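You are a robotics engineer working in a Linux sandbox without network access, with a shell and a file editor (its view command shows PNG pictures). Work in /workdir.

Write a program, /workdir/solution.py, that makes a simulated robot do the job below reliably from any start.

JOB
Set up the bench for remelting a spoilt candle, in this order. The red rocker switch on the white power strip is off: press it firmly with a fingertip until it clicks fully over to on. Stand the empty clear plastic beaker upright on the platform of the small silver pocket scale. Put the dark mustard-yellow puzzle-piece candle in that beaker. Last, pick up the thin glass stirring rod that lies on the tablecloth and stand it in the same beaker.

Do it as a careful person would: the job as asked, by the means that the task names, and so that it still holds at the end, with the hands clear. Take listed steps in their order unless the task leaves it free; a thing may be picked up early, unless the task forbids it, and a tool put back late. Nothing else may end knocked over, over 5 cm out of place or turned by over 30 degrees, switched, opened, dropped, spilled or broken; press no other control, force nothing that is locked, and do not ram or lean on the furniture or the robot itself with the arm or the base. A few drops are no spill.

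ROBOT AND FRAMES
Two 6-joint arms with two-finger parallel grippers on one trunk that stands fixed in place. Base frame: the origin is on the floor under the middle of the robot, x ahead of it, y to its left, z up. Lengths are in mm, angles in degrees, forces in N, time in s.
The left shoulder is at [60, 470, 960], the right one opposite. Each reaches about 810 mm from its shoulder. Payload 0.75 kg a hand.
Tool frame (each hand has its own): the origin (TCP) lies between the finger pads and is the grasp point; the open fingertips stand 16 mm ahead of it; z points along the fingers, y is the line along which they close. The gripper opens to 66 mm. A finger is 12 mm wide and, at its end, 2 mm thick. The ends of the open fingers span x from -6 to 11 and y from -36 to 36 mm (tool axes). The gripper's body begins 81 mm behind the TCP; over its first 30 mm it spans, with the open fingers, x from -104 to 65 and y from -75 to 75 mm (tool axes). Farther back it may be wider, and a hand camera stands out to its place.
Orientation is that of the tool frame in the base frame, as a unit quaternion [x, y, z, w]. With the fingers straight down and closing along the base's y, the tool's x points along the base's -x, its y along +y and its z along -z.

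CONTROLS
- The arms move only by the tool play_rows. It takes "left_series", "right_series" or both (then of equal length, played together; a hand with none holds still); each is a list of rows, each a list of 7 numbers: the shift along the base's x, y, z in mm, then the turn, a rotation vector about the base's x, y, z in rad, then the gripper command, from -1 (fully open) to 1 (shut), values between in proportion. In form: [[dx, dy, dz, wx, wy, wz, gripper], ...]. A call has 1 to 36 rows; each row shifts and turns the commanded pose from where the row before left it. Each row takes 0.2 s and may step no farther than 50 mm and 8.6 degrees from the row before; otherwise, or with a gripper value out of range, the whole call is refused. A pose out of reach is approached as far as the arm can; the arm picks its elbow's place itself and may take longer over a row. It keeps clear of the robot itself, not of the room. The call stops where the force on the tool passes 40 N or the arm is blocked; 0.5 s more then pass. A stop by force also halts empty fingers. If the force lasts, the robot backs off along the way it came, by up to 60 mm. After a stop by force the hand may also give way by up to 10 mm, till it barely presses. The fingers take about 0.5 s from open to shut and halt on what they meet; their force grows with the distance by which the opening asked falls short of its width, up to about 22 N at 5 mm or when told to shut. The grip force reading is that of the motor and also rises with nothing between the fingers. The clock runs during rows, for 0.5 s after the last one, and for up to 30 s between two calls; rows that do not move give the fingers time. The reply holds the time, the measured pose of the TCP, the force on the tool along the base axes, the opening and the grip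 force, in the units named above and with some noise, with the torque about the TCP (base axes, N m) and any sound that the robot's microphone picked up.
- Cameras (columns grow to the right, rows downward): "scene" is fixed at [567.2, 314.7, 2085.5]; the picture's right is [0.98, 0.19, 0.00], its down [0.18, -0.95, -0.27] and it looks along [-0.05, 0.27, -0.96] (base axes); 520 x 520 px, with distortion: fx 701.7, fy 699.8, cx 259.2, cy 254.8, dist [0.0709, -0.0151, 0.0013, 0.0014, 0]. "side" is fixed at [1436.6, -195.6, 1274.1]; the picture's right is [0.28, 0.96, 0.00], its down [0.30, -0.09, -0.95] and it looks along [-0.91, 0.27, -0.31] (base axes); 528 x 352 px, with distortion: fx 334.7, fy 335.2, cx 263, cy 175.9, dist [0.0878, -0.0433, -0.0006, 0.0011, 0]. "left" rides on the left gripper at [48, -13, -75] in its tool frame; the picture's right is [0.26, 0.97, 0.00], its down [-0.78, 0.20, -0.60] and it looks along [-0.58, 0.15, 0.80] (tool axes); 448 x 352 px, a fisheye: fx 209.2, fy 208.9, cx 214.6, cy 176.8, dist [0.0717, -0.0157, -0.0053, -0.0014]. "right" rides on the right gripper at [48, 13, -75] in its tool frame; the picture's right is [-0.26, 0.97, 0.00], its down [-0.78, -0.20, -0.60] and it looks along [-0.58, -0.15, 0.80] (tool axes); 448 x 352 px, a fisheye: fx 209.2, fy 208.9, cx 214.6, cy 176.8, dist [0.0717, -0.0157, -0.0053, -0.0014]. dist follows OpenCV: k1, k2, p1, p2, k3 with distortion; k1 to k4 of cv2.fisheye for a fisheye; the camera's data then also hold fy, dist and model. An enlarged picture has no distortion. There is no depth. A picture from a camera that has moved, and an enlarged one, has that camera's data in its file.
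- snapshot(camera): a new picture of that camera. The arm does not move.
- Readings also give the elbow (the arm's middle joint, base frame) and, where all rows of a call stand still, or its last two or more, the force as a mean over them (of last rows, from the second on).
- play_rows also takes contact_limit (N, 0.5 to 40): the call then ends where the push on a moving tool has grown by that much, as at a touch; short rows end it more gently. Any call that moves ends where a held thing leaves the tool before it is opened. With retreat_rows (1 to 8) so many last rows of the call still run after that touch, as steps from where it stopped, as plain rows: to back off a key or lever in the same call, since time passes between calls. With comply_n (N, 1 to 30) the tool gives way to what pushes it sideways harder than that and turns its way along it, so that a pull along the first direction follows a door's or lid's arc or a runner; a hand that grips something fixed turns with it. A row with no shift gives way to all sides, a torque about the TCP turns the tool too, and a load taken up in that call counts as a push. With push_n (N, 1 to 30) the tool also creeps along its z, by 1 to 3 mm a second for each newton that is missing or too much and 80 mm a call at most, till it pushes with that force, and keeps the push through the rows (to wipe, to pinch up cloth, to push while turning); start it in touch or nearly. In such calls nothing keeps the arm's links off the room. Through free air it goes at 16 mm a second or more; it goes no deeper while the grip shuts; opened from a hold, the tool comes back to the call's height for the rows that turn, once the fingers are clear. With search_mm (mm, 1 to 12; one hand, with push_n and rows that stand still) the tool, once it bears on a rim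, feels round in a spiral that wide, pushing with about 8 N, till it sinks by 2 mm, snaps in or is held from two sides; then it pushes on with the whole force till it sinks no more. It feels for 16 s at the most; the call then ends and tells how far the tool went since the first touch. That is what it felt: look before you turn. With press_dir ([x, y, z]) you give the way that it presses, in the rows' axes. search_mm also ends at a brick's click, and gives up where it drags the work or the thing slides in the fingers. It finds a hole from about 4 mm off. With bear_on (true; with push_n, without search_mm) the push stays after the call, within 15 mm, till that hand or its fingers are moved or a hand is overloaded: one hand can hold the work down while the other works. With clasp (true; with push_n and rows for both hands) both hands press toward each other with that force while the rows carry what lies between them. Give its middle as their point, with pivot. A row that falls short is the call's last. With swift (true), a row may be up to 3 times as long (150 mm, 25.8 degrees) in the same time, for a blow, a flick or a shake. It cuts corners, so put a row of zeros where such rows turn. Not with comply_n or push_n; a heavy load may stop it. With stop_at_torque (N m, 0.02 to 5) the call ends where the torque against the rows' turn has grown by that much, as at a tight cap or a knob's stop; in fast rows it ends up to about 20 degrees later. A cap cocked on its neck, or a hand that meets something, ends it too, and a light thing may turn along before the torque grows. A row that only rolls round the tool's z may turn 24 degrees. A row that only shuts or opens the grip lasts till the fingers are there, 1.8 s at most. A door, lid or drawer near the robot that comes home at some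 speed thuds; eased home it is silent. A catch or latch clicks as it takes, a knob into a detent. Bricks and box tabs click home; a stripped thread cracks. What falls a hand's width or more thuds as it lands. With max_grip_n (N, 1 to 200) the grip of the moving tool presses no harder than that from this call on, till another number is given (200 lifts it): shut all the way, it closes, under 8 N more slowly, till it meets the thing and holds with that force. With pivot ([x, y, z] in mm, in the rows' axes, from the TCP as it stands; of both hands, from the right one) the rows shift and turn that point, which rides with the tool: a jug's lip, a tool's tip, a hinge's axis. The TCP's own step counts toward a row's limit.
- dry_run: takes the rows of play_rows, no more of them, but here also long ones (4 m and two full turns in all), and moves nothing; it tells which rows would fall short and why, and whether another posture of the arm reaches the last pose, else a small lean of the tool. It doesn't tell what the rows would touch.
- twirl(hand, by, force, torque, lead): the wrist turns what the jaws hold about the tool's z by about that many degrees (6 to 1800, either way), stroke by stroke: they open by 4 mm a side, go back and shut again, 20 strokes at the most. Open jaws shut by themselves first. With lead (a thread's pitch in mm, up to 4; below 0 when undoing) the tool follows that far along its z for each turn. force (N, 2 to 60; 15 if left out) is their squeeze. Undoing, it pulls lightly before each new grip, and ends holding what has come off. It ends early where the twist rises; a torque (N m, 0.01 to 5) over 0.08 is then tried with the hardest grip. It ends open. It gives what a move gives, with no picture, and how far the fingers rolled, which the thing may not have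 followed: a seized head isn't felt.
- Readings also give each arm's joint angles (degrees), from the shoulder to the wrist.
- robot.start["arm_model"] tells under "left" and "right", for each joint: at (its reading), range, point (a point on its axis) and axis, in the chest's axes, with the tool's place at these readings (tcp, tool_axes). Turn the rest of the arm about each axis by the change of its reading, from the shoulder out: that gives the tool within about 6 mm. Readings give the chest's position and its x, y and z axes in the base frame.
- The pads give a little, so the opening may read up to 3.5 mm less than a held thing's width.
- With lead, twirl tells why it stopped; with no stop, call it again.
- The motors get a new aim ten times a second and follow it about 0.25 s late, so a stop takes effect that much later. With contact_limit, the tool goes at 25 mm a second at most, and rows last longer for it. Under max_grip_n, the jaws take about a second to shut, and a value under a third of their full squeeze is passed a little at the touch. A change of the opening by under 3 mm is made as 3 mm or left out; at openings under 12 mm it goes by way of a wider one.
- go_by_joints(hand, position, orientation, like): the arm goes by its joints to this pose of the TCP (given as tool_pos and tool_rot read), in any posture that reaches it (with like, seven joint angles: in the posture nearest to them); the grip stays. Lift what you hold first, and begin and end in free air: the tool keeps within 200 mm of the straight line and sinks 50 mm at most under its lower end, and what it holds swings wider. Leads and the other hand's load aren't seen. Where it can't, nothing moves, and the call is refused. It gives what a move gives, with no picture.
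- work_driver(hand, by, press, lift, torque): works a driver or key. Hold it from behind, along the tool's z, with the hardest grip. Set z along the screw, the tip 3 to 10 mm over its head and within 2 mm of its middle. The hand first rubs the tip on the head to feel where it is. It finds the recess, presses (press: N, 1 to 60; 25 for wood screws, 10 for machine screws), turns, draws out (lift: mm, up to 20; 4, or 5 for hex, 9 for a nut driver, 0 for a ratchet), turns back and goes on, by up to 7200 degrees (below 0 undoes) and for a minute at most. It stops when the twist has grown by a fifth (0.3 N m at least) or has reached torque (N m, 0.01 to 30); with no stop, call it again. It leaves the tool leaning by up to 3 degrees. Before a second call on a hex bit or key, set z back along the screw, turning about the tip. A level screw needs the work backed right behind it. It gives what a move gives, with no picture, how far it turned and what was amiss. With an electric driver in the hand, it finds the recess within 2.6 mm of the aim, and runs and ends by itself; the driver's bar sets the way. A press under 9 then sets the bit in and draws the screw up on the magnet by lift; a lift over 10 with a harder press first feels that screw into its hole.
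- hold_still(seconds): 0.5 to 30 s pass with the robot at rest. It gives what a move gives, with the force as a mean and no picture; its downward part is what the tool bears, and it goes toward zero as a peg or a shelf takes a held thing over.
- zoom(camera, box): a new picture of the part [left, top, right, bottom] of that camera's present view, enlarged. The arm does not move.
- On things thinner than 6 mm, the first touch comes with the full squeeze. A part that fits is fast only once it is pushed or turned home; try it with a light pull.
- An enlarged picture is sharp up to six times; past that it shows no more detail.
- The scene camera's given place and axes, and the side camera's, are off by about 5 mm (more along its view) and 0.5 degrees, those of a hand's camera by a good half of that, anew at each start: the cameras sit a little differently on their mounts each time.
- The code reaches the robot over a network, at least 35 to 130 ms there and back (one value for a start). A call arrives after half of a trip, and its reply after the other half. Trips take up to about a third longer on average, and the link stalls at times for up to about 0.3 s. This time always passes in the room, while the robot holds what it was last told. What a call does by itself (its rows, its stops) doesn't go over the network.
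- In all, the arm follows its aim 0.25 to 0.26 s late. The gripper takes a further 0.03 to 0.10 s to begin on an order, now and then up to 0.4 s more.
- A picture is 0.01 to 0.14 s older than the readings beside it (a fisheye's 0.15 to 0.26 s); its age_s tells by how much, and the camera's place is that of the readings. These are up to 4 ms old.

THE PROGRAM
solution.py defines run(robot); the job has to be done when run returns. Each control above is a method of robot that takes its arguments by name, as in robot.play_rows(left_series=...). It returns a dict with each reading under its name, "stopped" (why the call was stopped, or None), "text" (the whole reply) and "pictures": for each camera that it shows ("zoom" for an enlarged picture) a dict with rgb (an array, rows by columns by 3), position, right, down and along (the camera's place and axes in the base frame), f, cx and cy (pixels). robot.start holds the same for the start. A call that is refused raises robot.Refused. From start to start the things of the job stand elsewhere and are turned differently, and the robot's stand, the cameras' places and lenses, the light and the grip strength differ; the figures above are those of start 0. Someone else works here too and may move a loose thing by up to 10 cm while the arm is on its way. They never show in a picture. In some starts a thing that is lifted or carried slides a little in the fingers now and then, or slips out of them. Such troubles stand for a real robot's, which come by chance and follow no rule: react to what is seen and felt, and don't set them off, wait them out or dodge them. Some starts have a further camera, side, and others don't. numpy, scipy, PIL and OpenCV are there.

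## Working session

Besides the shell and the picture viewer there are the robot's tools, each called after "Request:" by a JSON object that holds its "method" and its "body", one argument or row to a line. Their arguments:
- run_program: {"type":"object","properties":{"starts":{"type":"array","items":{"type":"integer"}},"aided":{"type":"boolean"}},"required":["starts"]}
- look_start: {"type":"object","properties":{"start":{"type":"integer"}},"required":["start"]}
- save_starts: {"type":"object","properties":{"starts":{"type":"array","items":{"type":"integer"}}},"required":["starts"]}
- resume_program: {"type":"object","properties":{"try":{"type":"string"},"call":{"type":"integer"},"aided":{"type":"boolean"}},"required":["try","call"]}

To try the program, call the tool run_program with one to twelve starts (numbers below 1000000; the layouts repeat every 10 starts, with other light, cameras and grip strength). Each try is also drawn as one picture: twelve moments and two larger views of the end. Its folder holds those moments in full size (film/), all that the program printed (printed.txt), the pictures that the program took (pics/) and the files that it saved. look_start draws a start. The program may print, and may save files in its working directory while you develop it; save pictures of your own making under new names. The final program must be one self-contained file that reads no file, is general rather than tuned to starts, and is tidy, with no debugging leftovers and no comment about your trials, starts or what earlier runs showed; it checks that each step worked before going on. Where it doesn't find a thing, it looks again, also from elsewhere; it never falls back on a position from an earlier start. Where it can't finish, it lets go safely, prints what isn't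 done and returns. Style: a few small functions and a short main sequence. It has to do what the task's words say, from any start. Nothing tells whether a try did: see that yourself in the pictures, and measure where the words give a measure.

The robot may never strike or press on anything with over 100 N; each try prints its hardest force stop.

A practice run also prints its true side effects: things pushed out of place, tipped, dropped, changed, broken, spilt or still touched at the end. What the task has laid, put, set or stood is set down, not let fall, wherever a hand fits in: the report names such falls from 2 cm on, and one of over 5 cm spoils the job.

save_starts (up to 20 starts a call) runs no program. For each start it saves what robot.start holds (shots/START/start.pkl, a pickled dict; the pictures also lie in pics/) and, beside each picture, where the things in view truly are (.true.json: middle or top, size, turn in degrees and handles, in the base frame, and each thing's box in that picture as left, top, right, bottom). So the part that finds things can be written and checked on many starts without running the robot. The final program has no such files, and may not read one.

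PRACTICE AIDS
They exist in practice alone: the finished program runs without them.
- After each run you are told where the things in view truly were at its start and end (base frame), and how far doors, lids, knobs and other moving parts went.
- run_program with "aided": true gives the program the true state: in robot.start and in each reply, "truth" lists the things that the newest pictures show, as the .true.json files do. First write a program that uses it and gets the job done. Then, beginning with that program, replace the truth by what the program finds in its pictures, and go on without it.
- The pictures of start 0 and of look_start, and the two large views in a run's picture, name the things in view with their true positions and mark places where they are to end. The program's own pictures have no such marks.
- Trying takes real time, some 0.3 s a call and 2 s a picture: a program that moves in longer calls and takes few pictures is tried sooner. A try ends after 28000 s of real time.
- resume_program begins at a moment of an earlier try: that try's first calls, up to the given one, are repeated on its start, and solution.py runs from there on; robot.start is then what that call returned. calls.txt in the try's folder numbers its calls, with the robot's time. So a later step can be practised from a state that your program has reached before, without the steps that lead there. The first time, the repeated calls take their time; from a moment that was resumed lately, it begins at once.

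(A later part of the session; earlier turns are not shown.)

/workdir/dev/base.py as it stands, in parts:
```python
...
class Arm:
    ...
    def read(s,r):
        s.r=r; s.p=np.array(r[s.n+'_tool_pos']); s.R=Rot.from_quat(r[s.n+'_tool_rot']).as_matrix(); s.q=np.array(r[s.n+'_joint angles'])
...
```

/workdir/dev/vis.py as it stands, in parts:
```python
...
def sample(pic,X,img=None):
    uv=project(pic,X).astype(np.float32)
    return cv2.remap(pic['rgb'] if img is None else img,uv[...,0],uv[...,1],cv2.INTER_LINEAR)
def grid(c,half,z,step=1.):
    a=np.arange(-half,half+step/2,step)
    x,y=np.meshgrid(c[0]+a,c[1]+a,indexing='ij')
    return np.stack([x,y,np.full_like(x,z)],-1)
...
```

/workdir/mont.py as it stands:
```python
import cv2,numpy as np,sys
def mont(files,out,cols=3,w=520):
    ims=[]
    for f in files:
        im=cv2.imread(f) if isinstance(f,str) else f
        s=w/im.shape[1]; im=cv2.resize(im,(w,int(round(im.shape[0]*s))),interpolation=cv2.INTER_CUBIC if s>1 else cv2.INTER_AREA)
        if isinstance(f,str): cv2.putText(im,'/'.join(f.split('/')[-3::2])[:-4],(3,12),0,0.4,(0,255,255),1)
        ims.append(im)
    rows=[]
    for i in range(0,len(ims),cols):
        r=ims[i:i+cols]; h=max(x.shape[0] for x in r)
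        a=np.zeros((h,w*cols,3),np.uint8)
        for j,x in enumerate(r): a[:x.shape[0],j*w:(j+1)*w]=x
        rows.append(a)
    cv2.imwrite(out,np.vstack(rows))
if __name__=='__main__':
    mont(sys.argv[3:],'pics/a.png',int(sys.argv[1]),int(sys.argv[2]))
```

```bash
cd /workdir && cat t5.py t6.py; cat > t7.py <<'E'
import pickle,numpy as np,cv2,sys
sys.path.insert(0,'dev')
from vis import *
from mont import mont
ims=[]
for s in range(20,30):
    d=pickle.load(open(f'runs/008_start{s}/data.pkl','rb'))
    ims.append(d['scene']['rgb'][...,::-1].copy())
    if s==20:
        for t in d['truth']: print(t)
        print({k:v for k,v in d['tiles'][0].items() if k!='rgb'})
mont(ims,'pics/a.png',4,480)
E
python3 t7.py
```

```text
import pickle,sys,time; sys.path.insert(0,'dev')
from vis import *
np.set_printoptions(precision=1,suppress=True,linewidth=170)
for s in (1,2,8):
  D=pickle.load(open(f'runs/007_start{s}/data.pkl','rb'))
  T={x['name']:x for x in D['start']['truth']}
  M=Map([D['scene']]+D['tiles'],T['scale platform']['top'])
  for n in('left','right'):
    rows=[];obs=[];N=[]
    for k,e in enumerate([e for e in D['log'] if e['n']==n]):
        r=e['r'];pic=e['pic'];z=e['zoom']
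        t=time.time();p,R,ni,nt,med=locate(M,pic);N.append((ni,nt,round(time.time()-t,2)))
        P=np.array(r[n+'_tool_pos']);Rt=Rot.from_quat(r[n+'_tool_rot']).as_matrix()
        dR=R@np.linalg.inv(axes(pic)); Pt=p+dR@(P-pic['position'])
        rows.append((Pt-P,dR@Rt))
        if k in(0,2):
            w=r[n+'_grip_width']; obs.append((z,P,Rt,w,tip_corners(z,P,Rt,w)))
    f=least_squares(lambda t:np.concatenate([(project(z,P+(np.array([[5.5,-w/2-t[3],16],[5.5,w/2+t[3],16]])-t[:3])@Rt.T)-c).ravel() for z,P,Rt,w,c in obs]),np.zeros(4))
    A=np.vstack([np.hstack([np.eye(3),R[:,:2]]) for _,R in rows]);b=np.concatenate([d for d,_ in rows])
    x=np.linalg.lstsq(A,b,rcond=None)[0];print(s,n,'tips',f.x,np.abs(f.fun).max().round(1),'roll',x[3:],'rest',x[:3],np.abs(A@x-b).max().round(1),np.degrees(vr(dR)),N)
import pickle,sys,time; sys.path.insert(0,'dev')
from vis import *
from mont import mont
ims=[]
D=pickle.load(open(f'runs/007_start1/data.pkl','rb'))
for e in [D['log'][i] for i in (0,1,2,4,5,6)]:
    n=e['n'];r=e['r'];z=e['zoom']
    P=np.array(r[n+'_tool_pos']);Rt=Rot.from_quat(r[n+'_tool_rot']).as_matrix();w=r[n+'_grip_width']
    c=tip_corners(z,P,Rt,w)
    im=cv2.resize(z['rgb'][...,::-1],None,fx=2,fy=2)
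    for u in c: cv2.circle(im,tuple(np.round(2*u).astype(int).tolist()),6,(0,0,255),1)
    for u in project(z,P+np.array([[a*5.5,b*w/2,16] for a in(-1,1) for b in(-1,1)])@Rt.T): cv2.circle(im,tuple(np.round(2*u).astype(int).tolist()),4,(0,255,0),-1)
    ims.append(im[200:650])
ims.append(D['log'][7]['pic']['rgb'][...,::-1])
mont(ims,'pics/a.png',3,560)
{'name': 'power strip switch', 'centre': [464.0, 836.0, 790.0], 'handles': [[463.0, 837.0, 793.0]], 'moves': 'turns', 'axis': [0.71, 0.71, 0.0], 'pivot': [464.0, 836.0, 788.0], 'now': -12.0, 'shut_open': [-12.0, 12.0]}
{'name': 'plastic beaker', 'centre': [734.0, 498.0, 805.0], 'size': [73.0, 71.0, 91.0], 'yaw': -144.0, 'tilt': 0, 'foot_top_z': [760.0, 851.0]}
{'name': 'scale platform', 'top': [625.0, 653.0, 777.0], 'size': [52.0, 58.0], 'yaw': -45.0}
{'name': 'puzzle piece candle', 'centre': [616.0, 418.0, 782.0], 'size': [44.0, 13.0, 44.0], 'yaw': 100.0, 'tilt': 0, 'foot_top_z': [760.0, 804.0]}
{'name': 'glass stirring rod', 'centre': [491.0, 463.0, 762.0], 'size': [5.0, 5.0, 160.0], 'yaw': -45.0, 'tilt': 90, 'foot_top_z': [760.0, 765.0]}
{'name': 'wax beaker', 'top': [734.0, 498.0, 764.0], 'size': [46.0, 46.0], 'yaw': -144.0}
{'position': array([ 616.5, -114.5, 2038.8]), 'right': array([0.9886, 0.1505, 0.    ]), 'down': array([ 0.1229, -0.8077, -0.5766]), 'along': array([-0.0868,  0.57  , -0.817 ]), 'f': 1973.0, 'cx': 723.6, 'cy': 712.6, 'age_s': 0.039}
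```

View /workdir/pics/a.png

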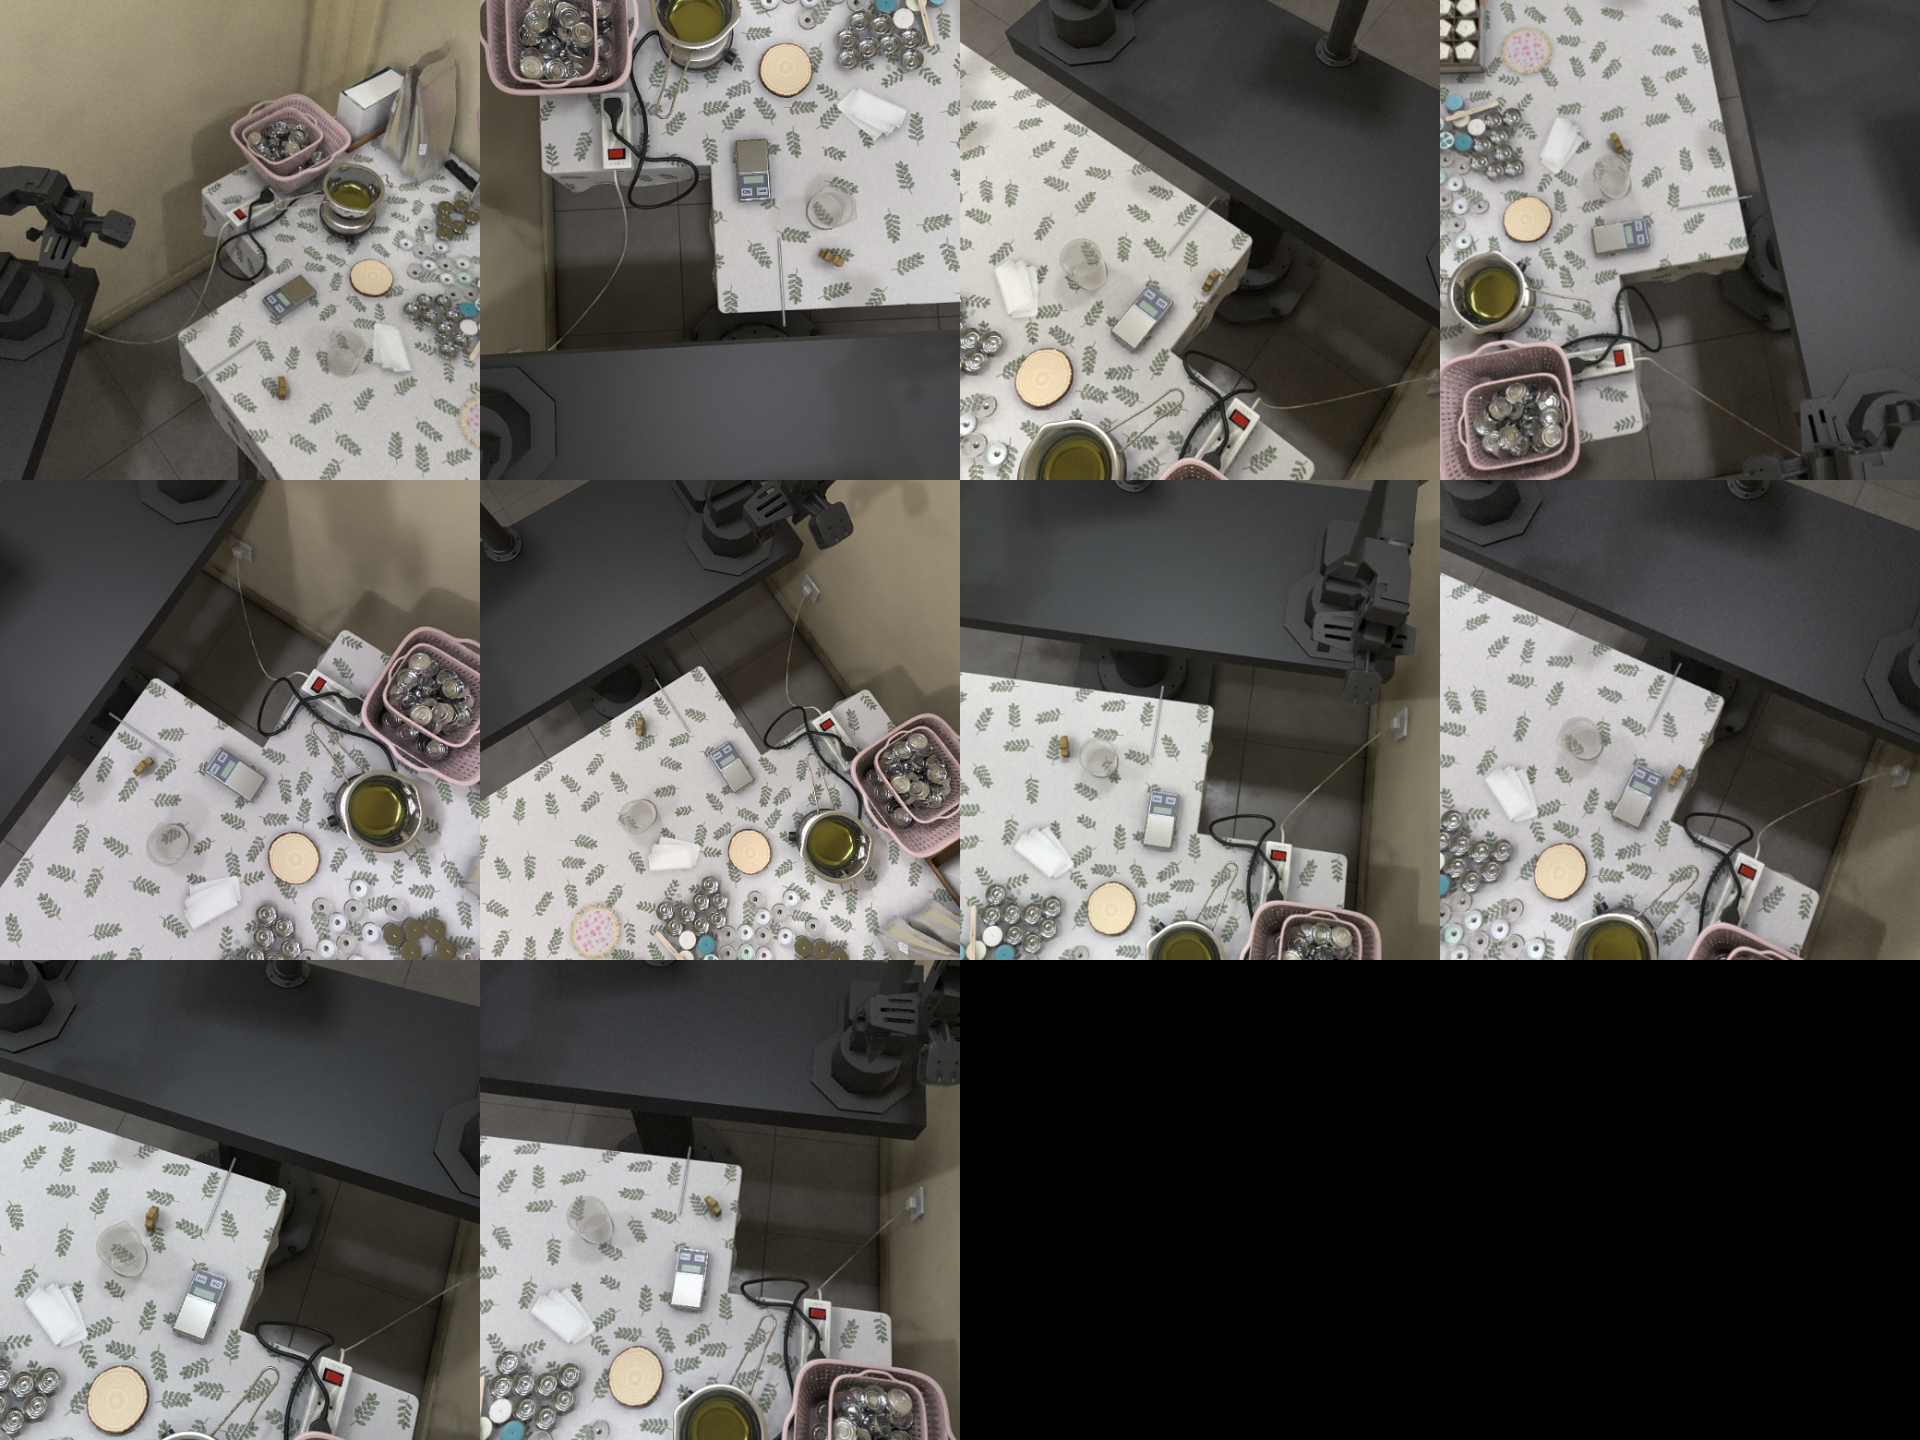

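```bash
cd /workdir && cat > dev/data.py <<'E'
import pickle,numpy as np,cv2,sys
sys.path.insert(0,'/workdir/dev')
from vis import *
def stitch(tiles,base,k=2.8):
    H,W=base['rgb'].shape[:2]
    big=dict(position=base['position'],right=base['right'],down=base['down'],along=base['along'],f=base['f']*k,cx=base['cx']*k,cy=base['cy']*k)
    out=np.zeros((int(H*k),int(W*k),3),np.uint8)
    for t in tiles:
        s=big['f']/t['f']
        A=np.array([[s,0,big['cx']-s*t['cx']],[0,s,big['cy']-s*t['cy']]])
        inner=np.zeros(t['rgb'].shape[:2],np.uint8); inner[4:-4,4:-4]=1
        m=cv2.warpAffine(inner,A,out.shape[1::-1],flags=cv2.INTER_NEAREST)>0
        out[m]=cv2.warpAffine(t['rgb'],A,out.shape[1::-1],flags=cv2.INTER_CUBIC)[m]
    return dict(big,rgb=out)
def load(s):
    d=pickle.load(open(f'/workdir/runs/008_start{s}/data.pkl','rb'))
    d['T']={t['name']:t for t in d['truth']}
    d['big']=stitch(d['tiles'],d['scene'])
    return d
E
cat > t7.py <<'E'
import sys; sys.path.insert(0,'dev')
from data import *
from mont import mont
ims=[]
D=[load(s) for s in range(20,30)]
for name,key,z,h in(('power strip switch','centre',791,110),('scale platform','top',777,110),('plastic beaker','centre',805,110),('puzzle piece candle','centre',782,55),('glass stirring rod','centre',762,110)):
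    for d in D:
        c=d['T'][name][key] if name in d['T'] else [500,0,0]
        ims.append(sample(d['big'],grid(c,h,z,h/110))[::-1,::-1,::-1].copy())
mont(ims,'pics/a.png',10,200)
print(D[0]['start']['arm_model']['left']); print([ (d['start']['chest position']) for d in D]); print(D[0]['start'].keys())
print([d['scene']['position'] for d in D],[d['scene']['f'] for d in D])
E
python3 t7.py
```

```text
{'at': [14.61, -15.57, 0.0, 91.69, -0.04, 104.35, 14.48], 'range': [[-175.0, 175.0], [-104.0, 70.0], [0.0, 0.0], [2.0, 178.0], [-175.0, 175.0], [-105.0, 126.0], [-175.0, 175.0]], 'point': [[60.0, 470.0, -48.0], [60.0, 470.0, 0.0], [60.0, 470.0, 0.0], [37.6, 475.8, 305.0], [225.5, 426.9, 353.0], [319.4, 402.4, 376.9], [318.6, 402.7, 272.2]], 'axis': [[0.0, 0.0, -1.0], [0.2523, 0.9677, 0.0], [0.0, 0.0, 0.0], [0.2523, 0.9677, 0.0], [-0.9394, 0.2449, -0.2399], [0.2521, 0.9677, 0.0007], [0.0078, -0.0027, 1.0]], 'slides': [False, False, False, False, False, False, False], 'tcp': [317.9, 402.9, 177.2], 'tool_axes': [[-1.0, 0.0013, 0.007], [0.0013, 1.0, 0.0027], [-0.007, 0.0027, -1.0]]}
[[0.1, -0.0, 960.0], [-0.2, -0.1, 959.9], [0.1, 0.1, 960.0], [-0.1, 0.1, 960.2], [-0.0, 0.1, 959.9], [-0.1, 0.0, 959.9], [0.1, -0.0, 960.0], [-0.1, -0.0, 960.2], [0.0, -0.0, 960.1], [0.1, -0.0, 960.0]]
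dict_keys(['stopped', 'text', 'time', 'left_tool_pos', 'left_tool_rot', 'left_contact_force', 'left_torque', 'left_grip_width', 'left_finger_force', 'left_joint angles', 'left_elbow', 'right_tool_pos', 'right_tool_rot', 'right_contact_force', 'right_torque', 'right_grip_width', 'right_finger_force', 'right_joint angles', 'right_elbow', 'chest position', 'chest axes', 'truth', 'pictures', 'arm_model'])
[array([ 616.5, -114.5, 2038.8]), array([ 290.2,   89.3, 1758. ]), array([ 598.7,  241.1, 1693.6]), array([ 415.8,  332.7, 2076.6]), array([ 501.5,  -10.7, 1751.8]), array([ 542.7,  133.7, 1780.4]), array([ 627.7,  245.9, 2104.7]), array([ 511.5,  175.5, 1737.7]), array([ 622.3,  198.5, 1705. ]), array([ 720.7,  240.4, 1721.7])] [701.7, 590.9, 551.7, 701.7, 527.9, 457.1, 701.7, 529.3, 588.9, 535.1]
```

View /workdir/pics/a.png

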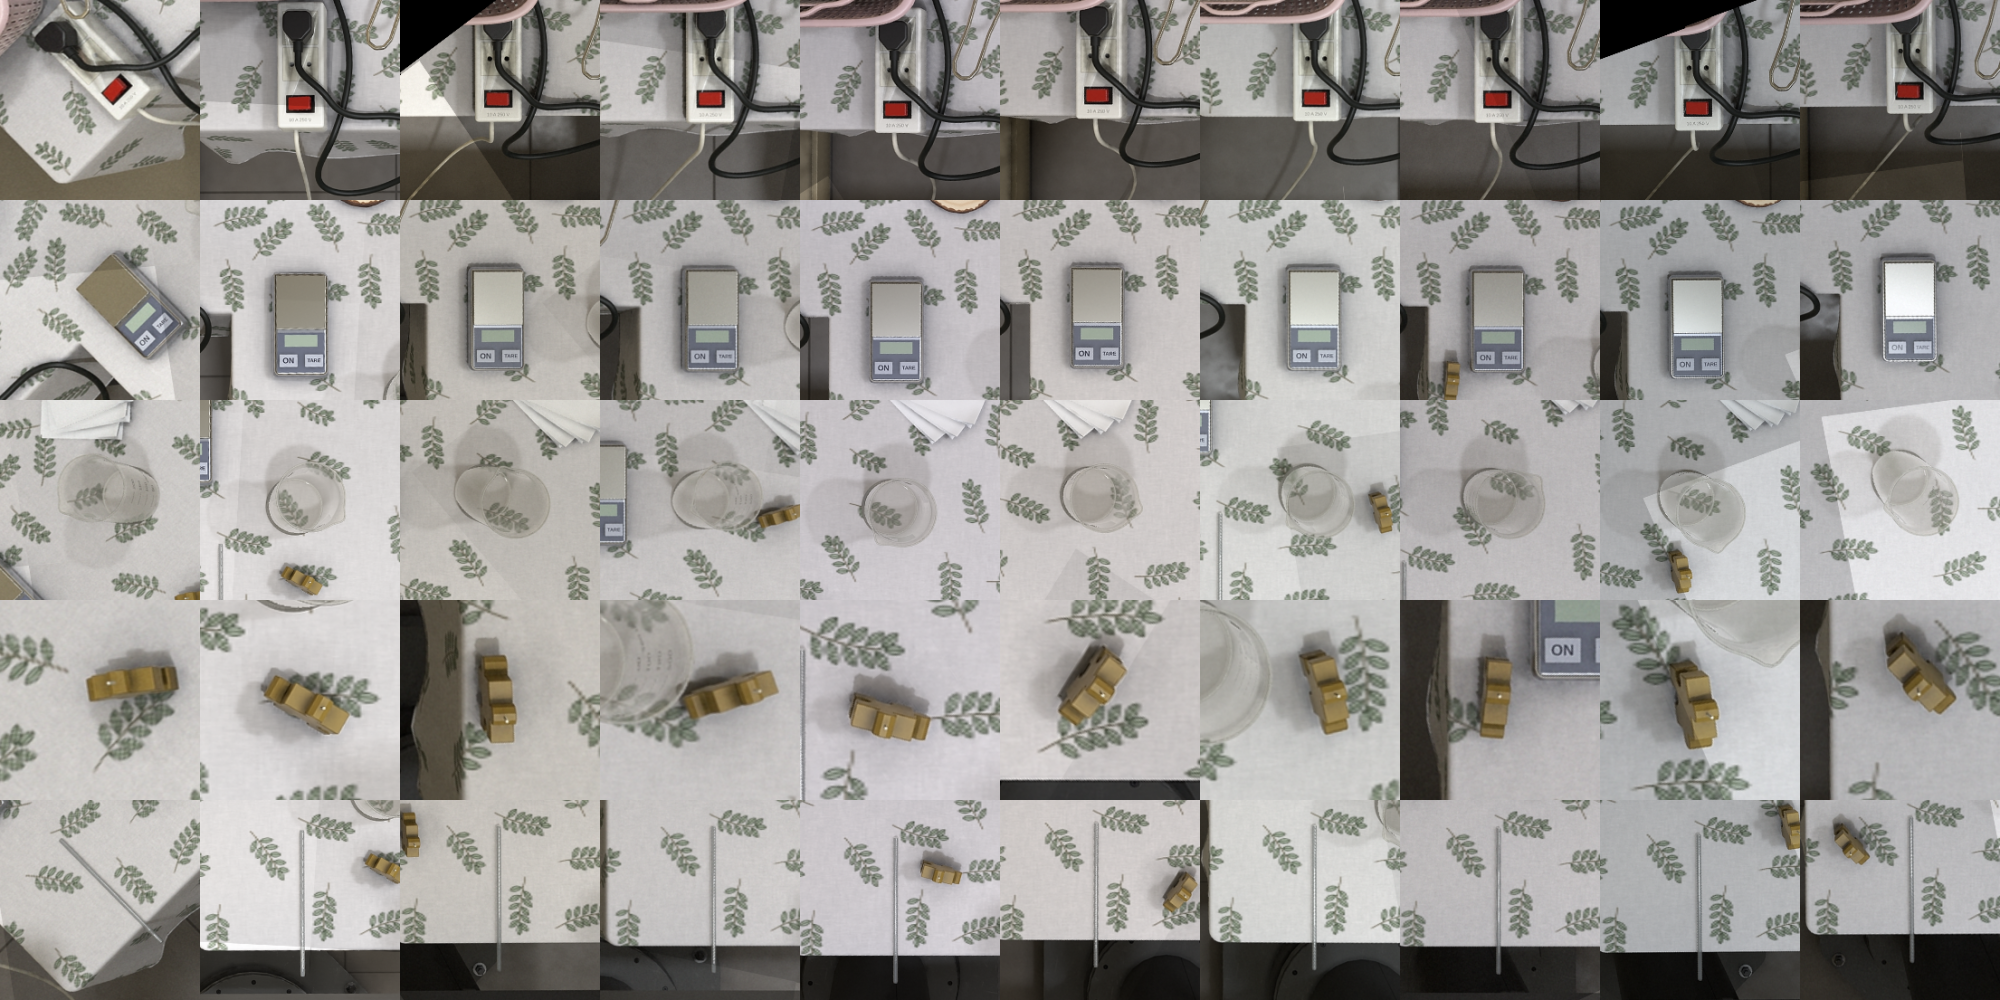

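```bash
cd /workdir && cat > t8.py <<'E'
import sys; sys.path.insert(0,'dev')
from data import *
from mont import mont
ims=[]
for s in (3,6):
    D=pickle.load(open(f'runs/006_start{s}/data.pkl','rb'))
    print(D.keys(), [ (e.get('n'),e.get('name'),list(e.keys())) for e in D['log']][:3], len(D['log']))
    for e in D['log']: ims.append(e['pic']['rgb'][...,::-1])
mont(ims,'pics/a.png',5,400)
E
python3 t8.py; cat runs/006_start3/solution.py | tail -30
```

```text
dict_keys(['start', 'fz', 'scene', 'tiles', 'log']) [('left', 'power strip switch', ['n', 'name', 'cp', 'cR', 'r', 'pic']), ('left', 'power strip switch', ['n', 'name', 'cp', 'cR', 'r', 'pic']), ('left', 'power strip switch', ['n', 'name', 'cp', 'cR', 'r', 'pic'])] 28
dict_keys(['start', 'fz', 'scene', 'tiles', 'log']) [('left', 'power strip switch', ['n', 'name', 'cp', 'cR', 'r', 'pic']), ('left', 'power strip switch', ['n', 'name', 'cp', 'cR', 'r', 'pic']), ('left', 'power strip switch', ['n', 'name', 'cp', 'cR', 'r', 'pic'])] 32
        for d,g in ((0,1-2*13/66),(90,1),(0,1)):
            r=a.go(P,Rz(az+d)@Ry(0)@DOWN,g=g,rest=2)
            fz.append((r,zoom_at(robot,'side',P+[0,0,35],62)))
    for n,sg in(('left',1),('right',-1)):
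        A[n].go([270,sg*400,1090],DOWN,g=-1,rest=1)
    T={x['name']:x for x in robot.start['truth']}
    S=np.array(T['scale platform']['top'])
    scene=robot.snapshot(camera='scene')['pictures']['scene']
    tiles=[]
    c=proj(scene,S+[-50,0,-17])
    for dx in(-85,85):
        for dy in(-85,85):
            x,y=np.clip(c[0]+dx,90,430),np.clip(c[1]+dy,90,430)
            tiles.append(robot.zoom(camera='scene',box=[int(x-90),int(y-90),int(x+90),int(y+90)])['pictures']['zoom'])
    rng=np.random.default_rng(0)
    for n,sg in(('left',1),('right',-1)):
        a=A[n]; sh=np.array([60,sg*470,960.])
        for name in ('power strip switch','plastic beaker','pocket scale','puzzle piece candle','glass stirring rod'):
            X=np.array(T[name]['centre']); v=(X-sh)[:2]; d=np.linalg.norm(v); az=np.degrees(np.arctan2(v[1],v[0]))
            if d>700: continue
            tilt=np.degrees(np.arcsin(np.clip((d-570)/200,0,0.7)))
            for h,roll in((930,0),(890,0),(900,30),(900,-60)):
                if name=='glass stirring rod': X[0]=max(X[0],330)
                R=Rz(az)@Ry(-tilt)@Rz(roll)@DOWN
                r=a.go([X[0],X[1],h],R,rest=1)
                s=robot.snapshot(camera=n)
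                log.append(dict(n=n,name=name,cp=a.cp,cR=a.cR,r={k:v for k,v in r.items() if k!='truth'},pic=s['pictures'][n]))
            a.go(a.cp+[0,0,40])
        a.go([270,sg*400,1090],DOWN,g=-1,rest=1)
    pickle.dump(dict(start=robot.start,fz=fz,scene=scene,tiles=tiles,log=log),open('data.pkl','wb'))
```

View /workdir/pics/a.png

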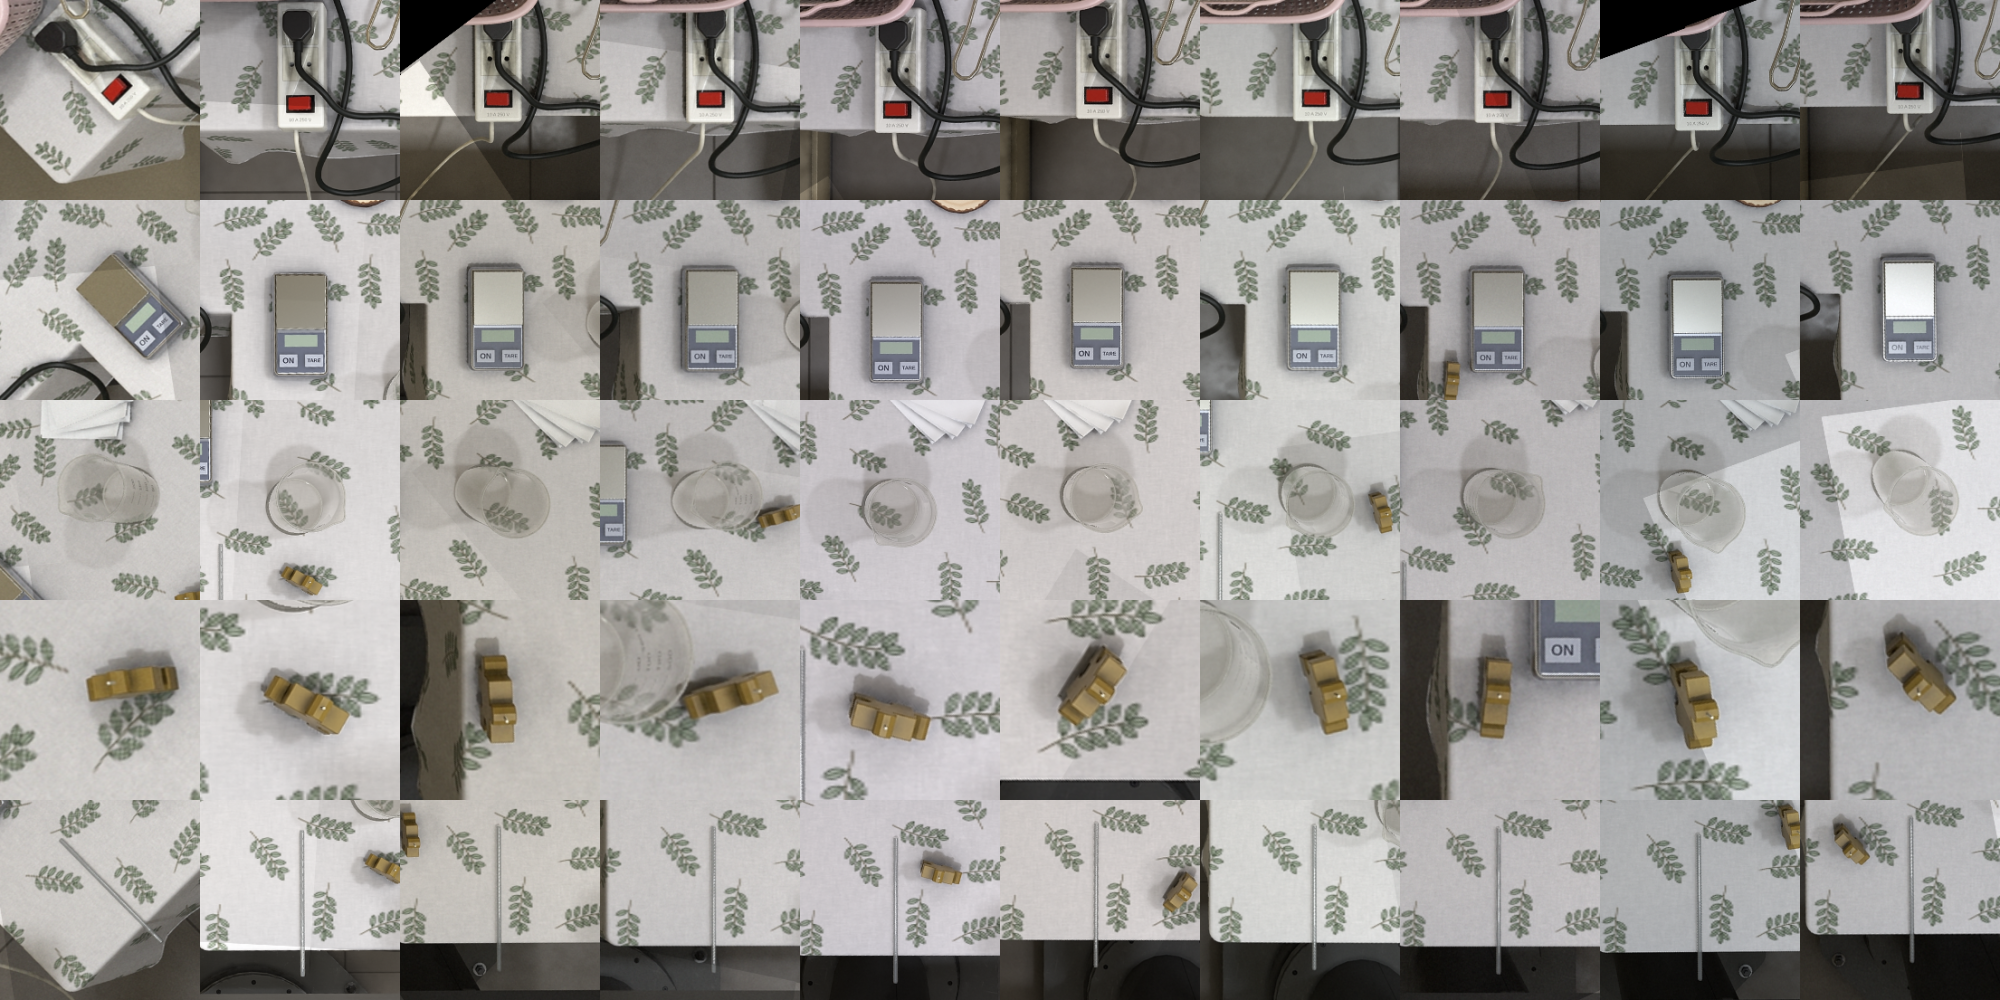

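```bash
cd /workdir && python3 - <<'E'
import re
s=open('dev/data.py').read()
s=s.replace("""        out[m]=cv2.warpAffine(t['rgb'],A,out.shape[1::-1],flags=cv2.INTER_CUBIC)[m]""","""        w=cv2.warpAffine(t['rgb'],A,out.shape[1::-1],flags=cv2.INTER_CUBIC)[m].astype(np.float32)
        out[m]=np.clip(w*ref[m].mean(0)/w.mean(0)*0.85,0,255)""").replace("    for t in tiles:","    ref=cv2.resize(base['rgb'],out.shape[1::-1])\n    for t in tiles:")
open('dev/data.py','w').write(s)
E
cat > t8.py <<'E'
import sys; sys.path.insert(0,'dev')
from data import *
from mont import mont
ims=[]
def crop(p,c,h,z,k=1):
    im=sample(p,grid(c,h,z,h/200))[::-1,::-1,::-1].astype(np.float32)
    if k>1: im=(im-np.median(im))*k+150
    im=np.clip(im,0,255).astype(np.uint8).copy()
    for i in range(0,401,int(2000/h)): cv2.line(im,(i,0),(i,6),(0,0,255),1); cv2.line(im,(0,i),(6,i),(0,0,255),1)
    return im
for s in (21,24,25):
    d=load(s);T=d['T']
    ims+= [crop(d['big'],T['plastic beaker']['centre'],80,760,3),crop(d['big'],T['plastic beaker']['centre'],80,851,3),crop(d['big'],T['scale platform']['top'],100,777),crop(d['big'],T['power strip switch']['centre'],40,792)]
mont(ims,'pics/a.png',4,401)
E
python3 t8.py
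```

```text
(no output)
```

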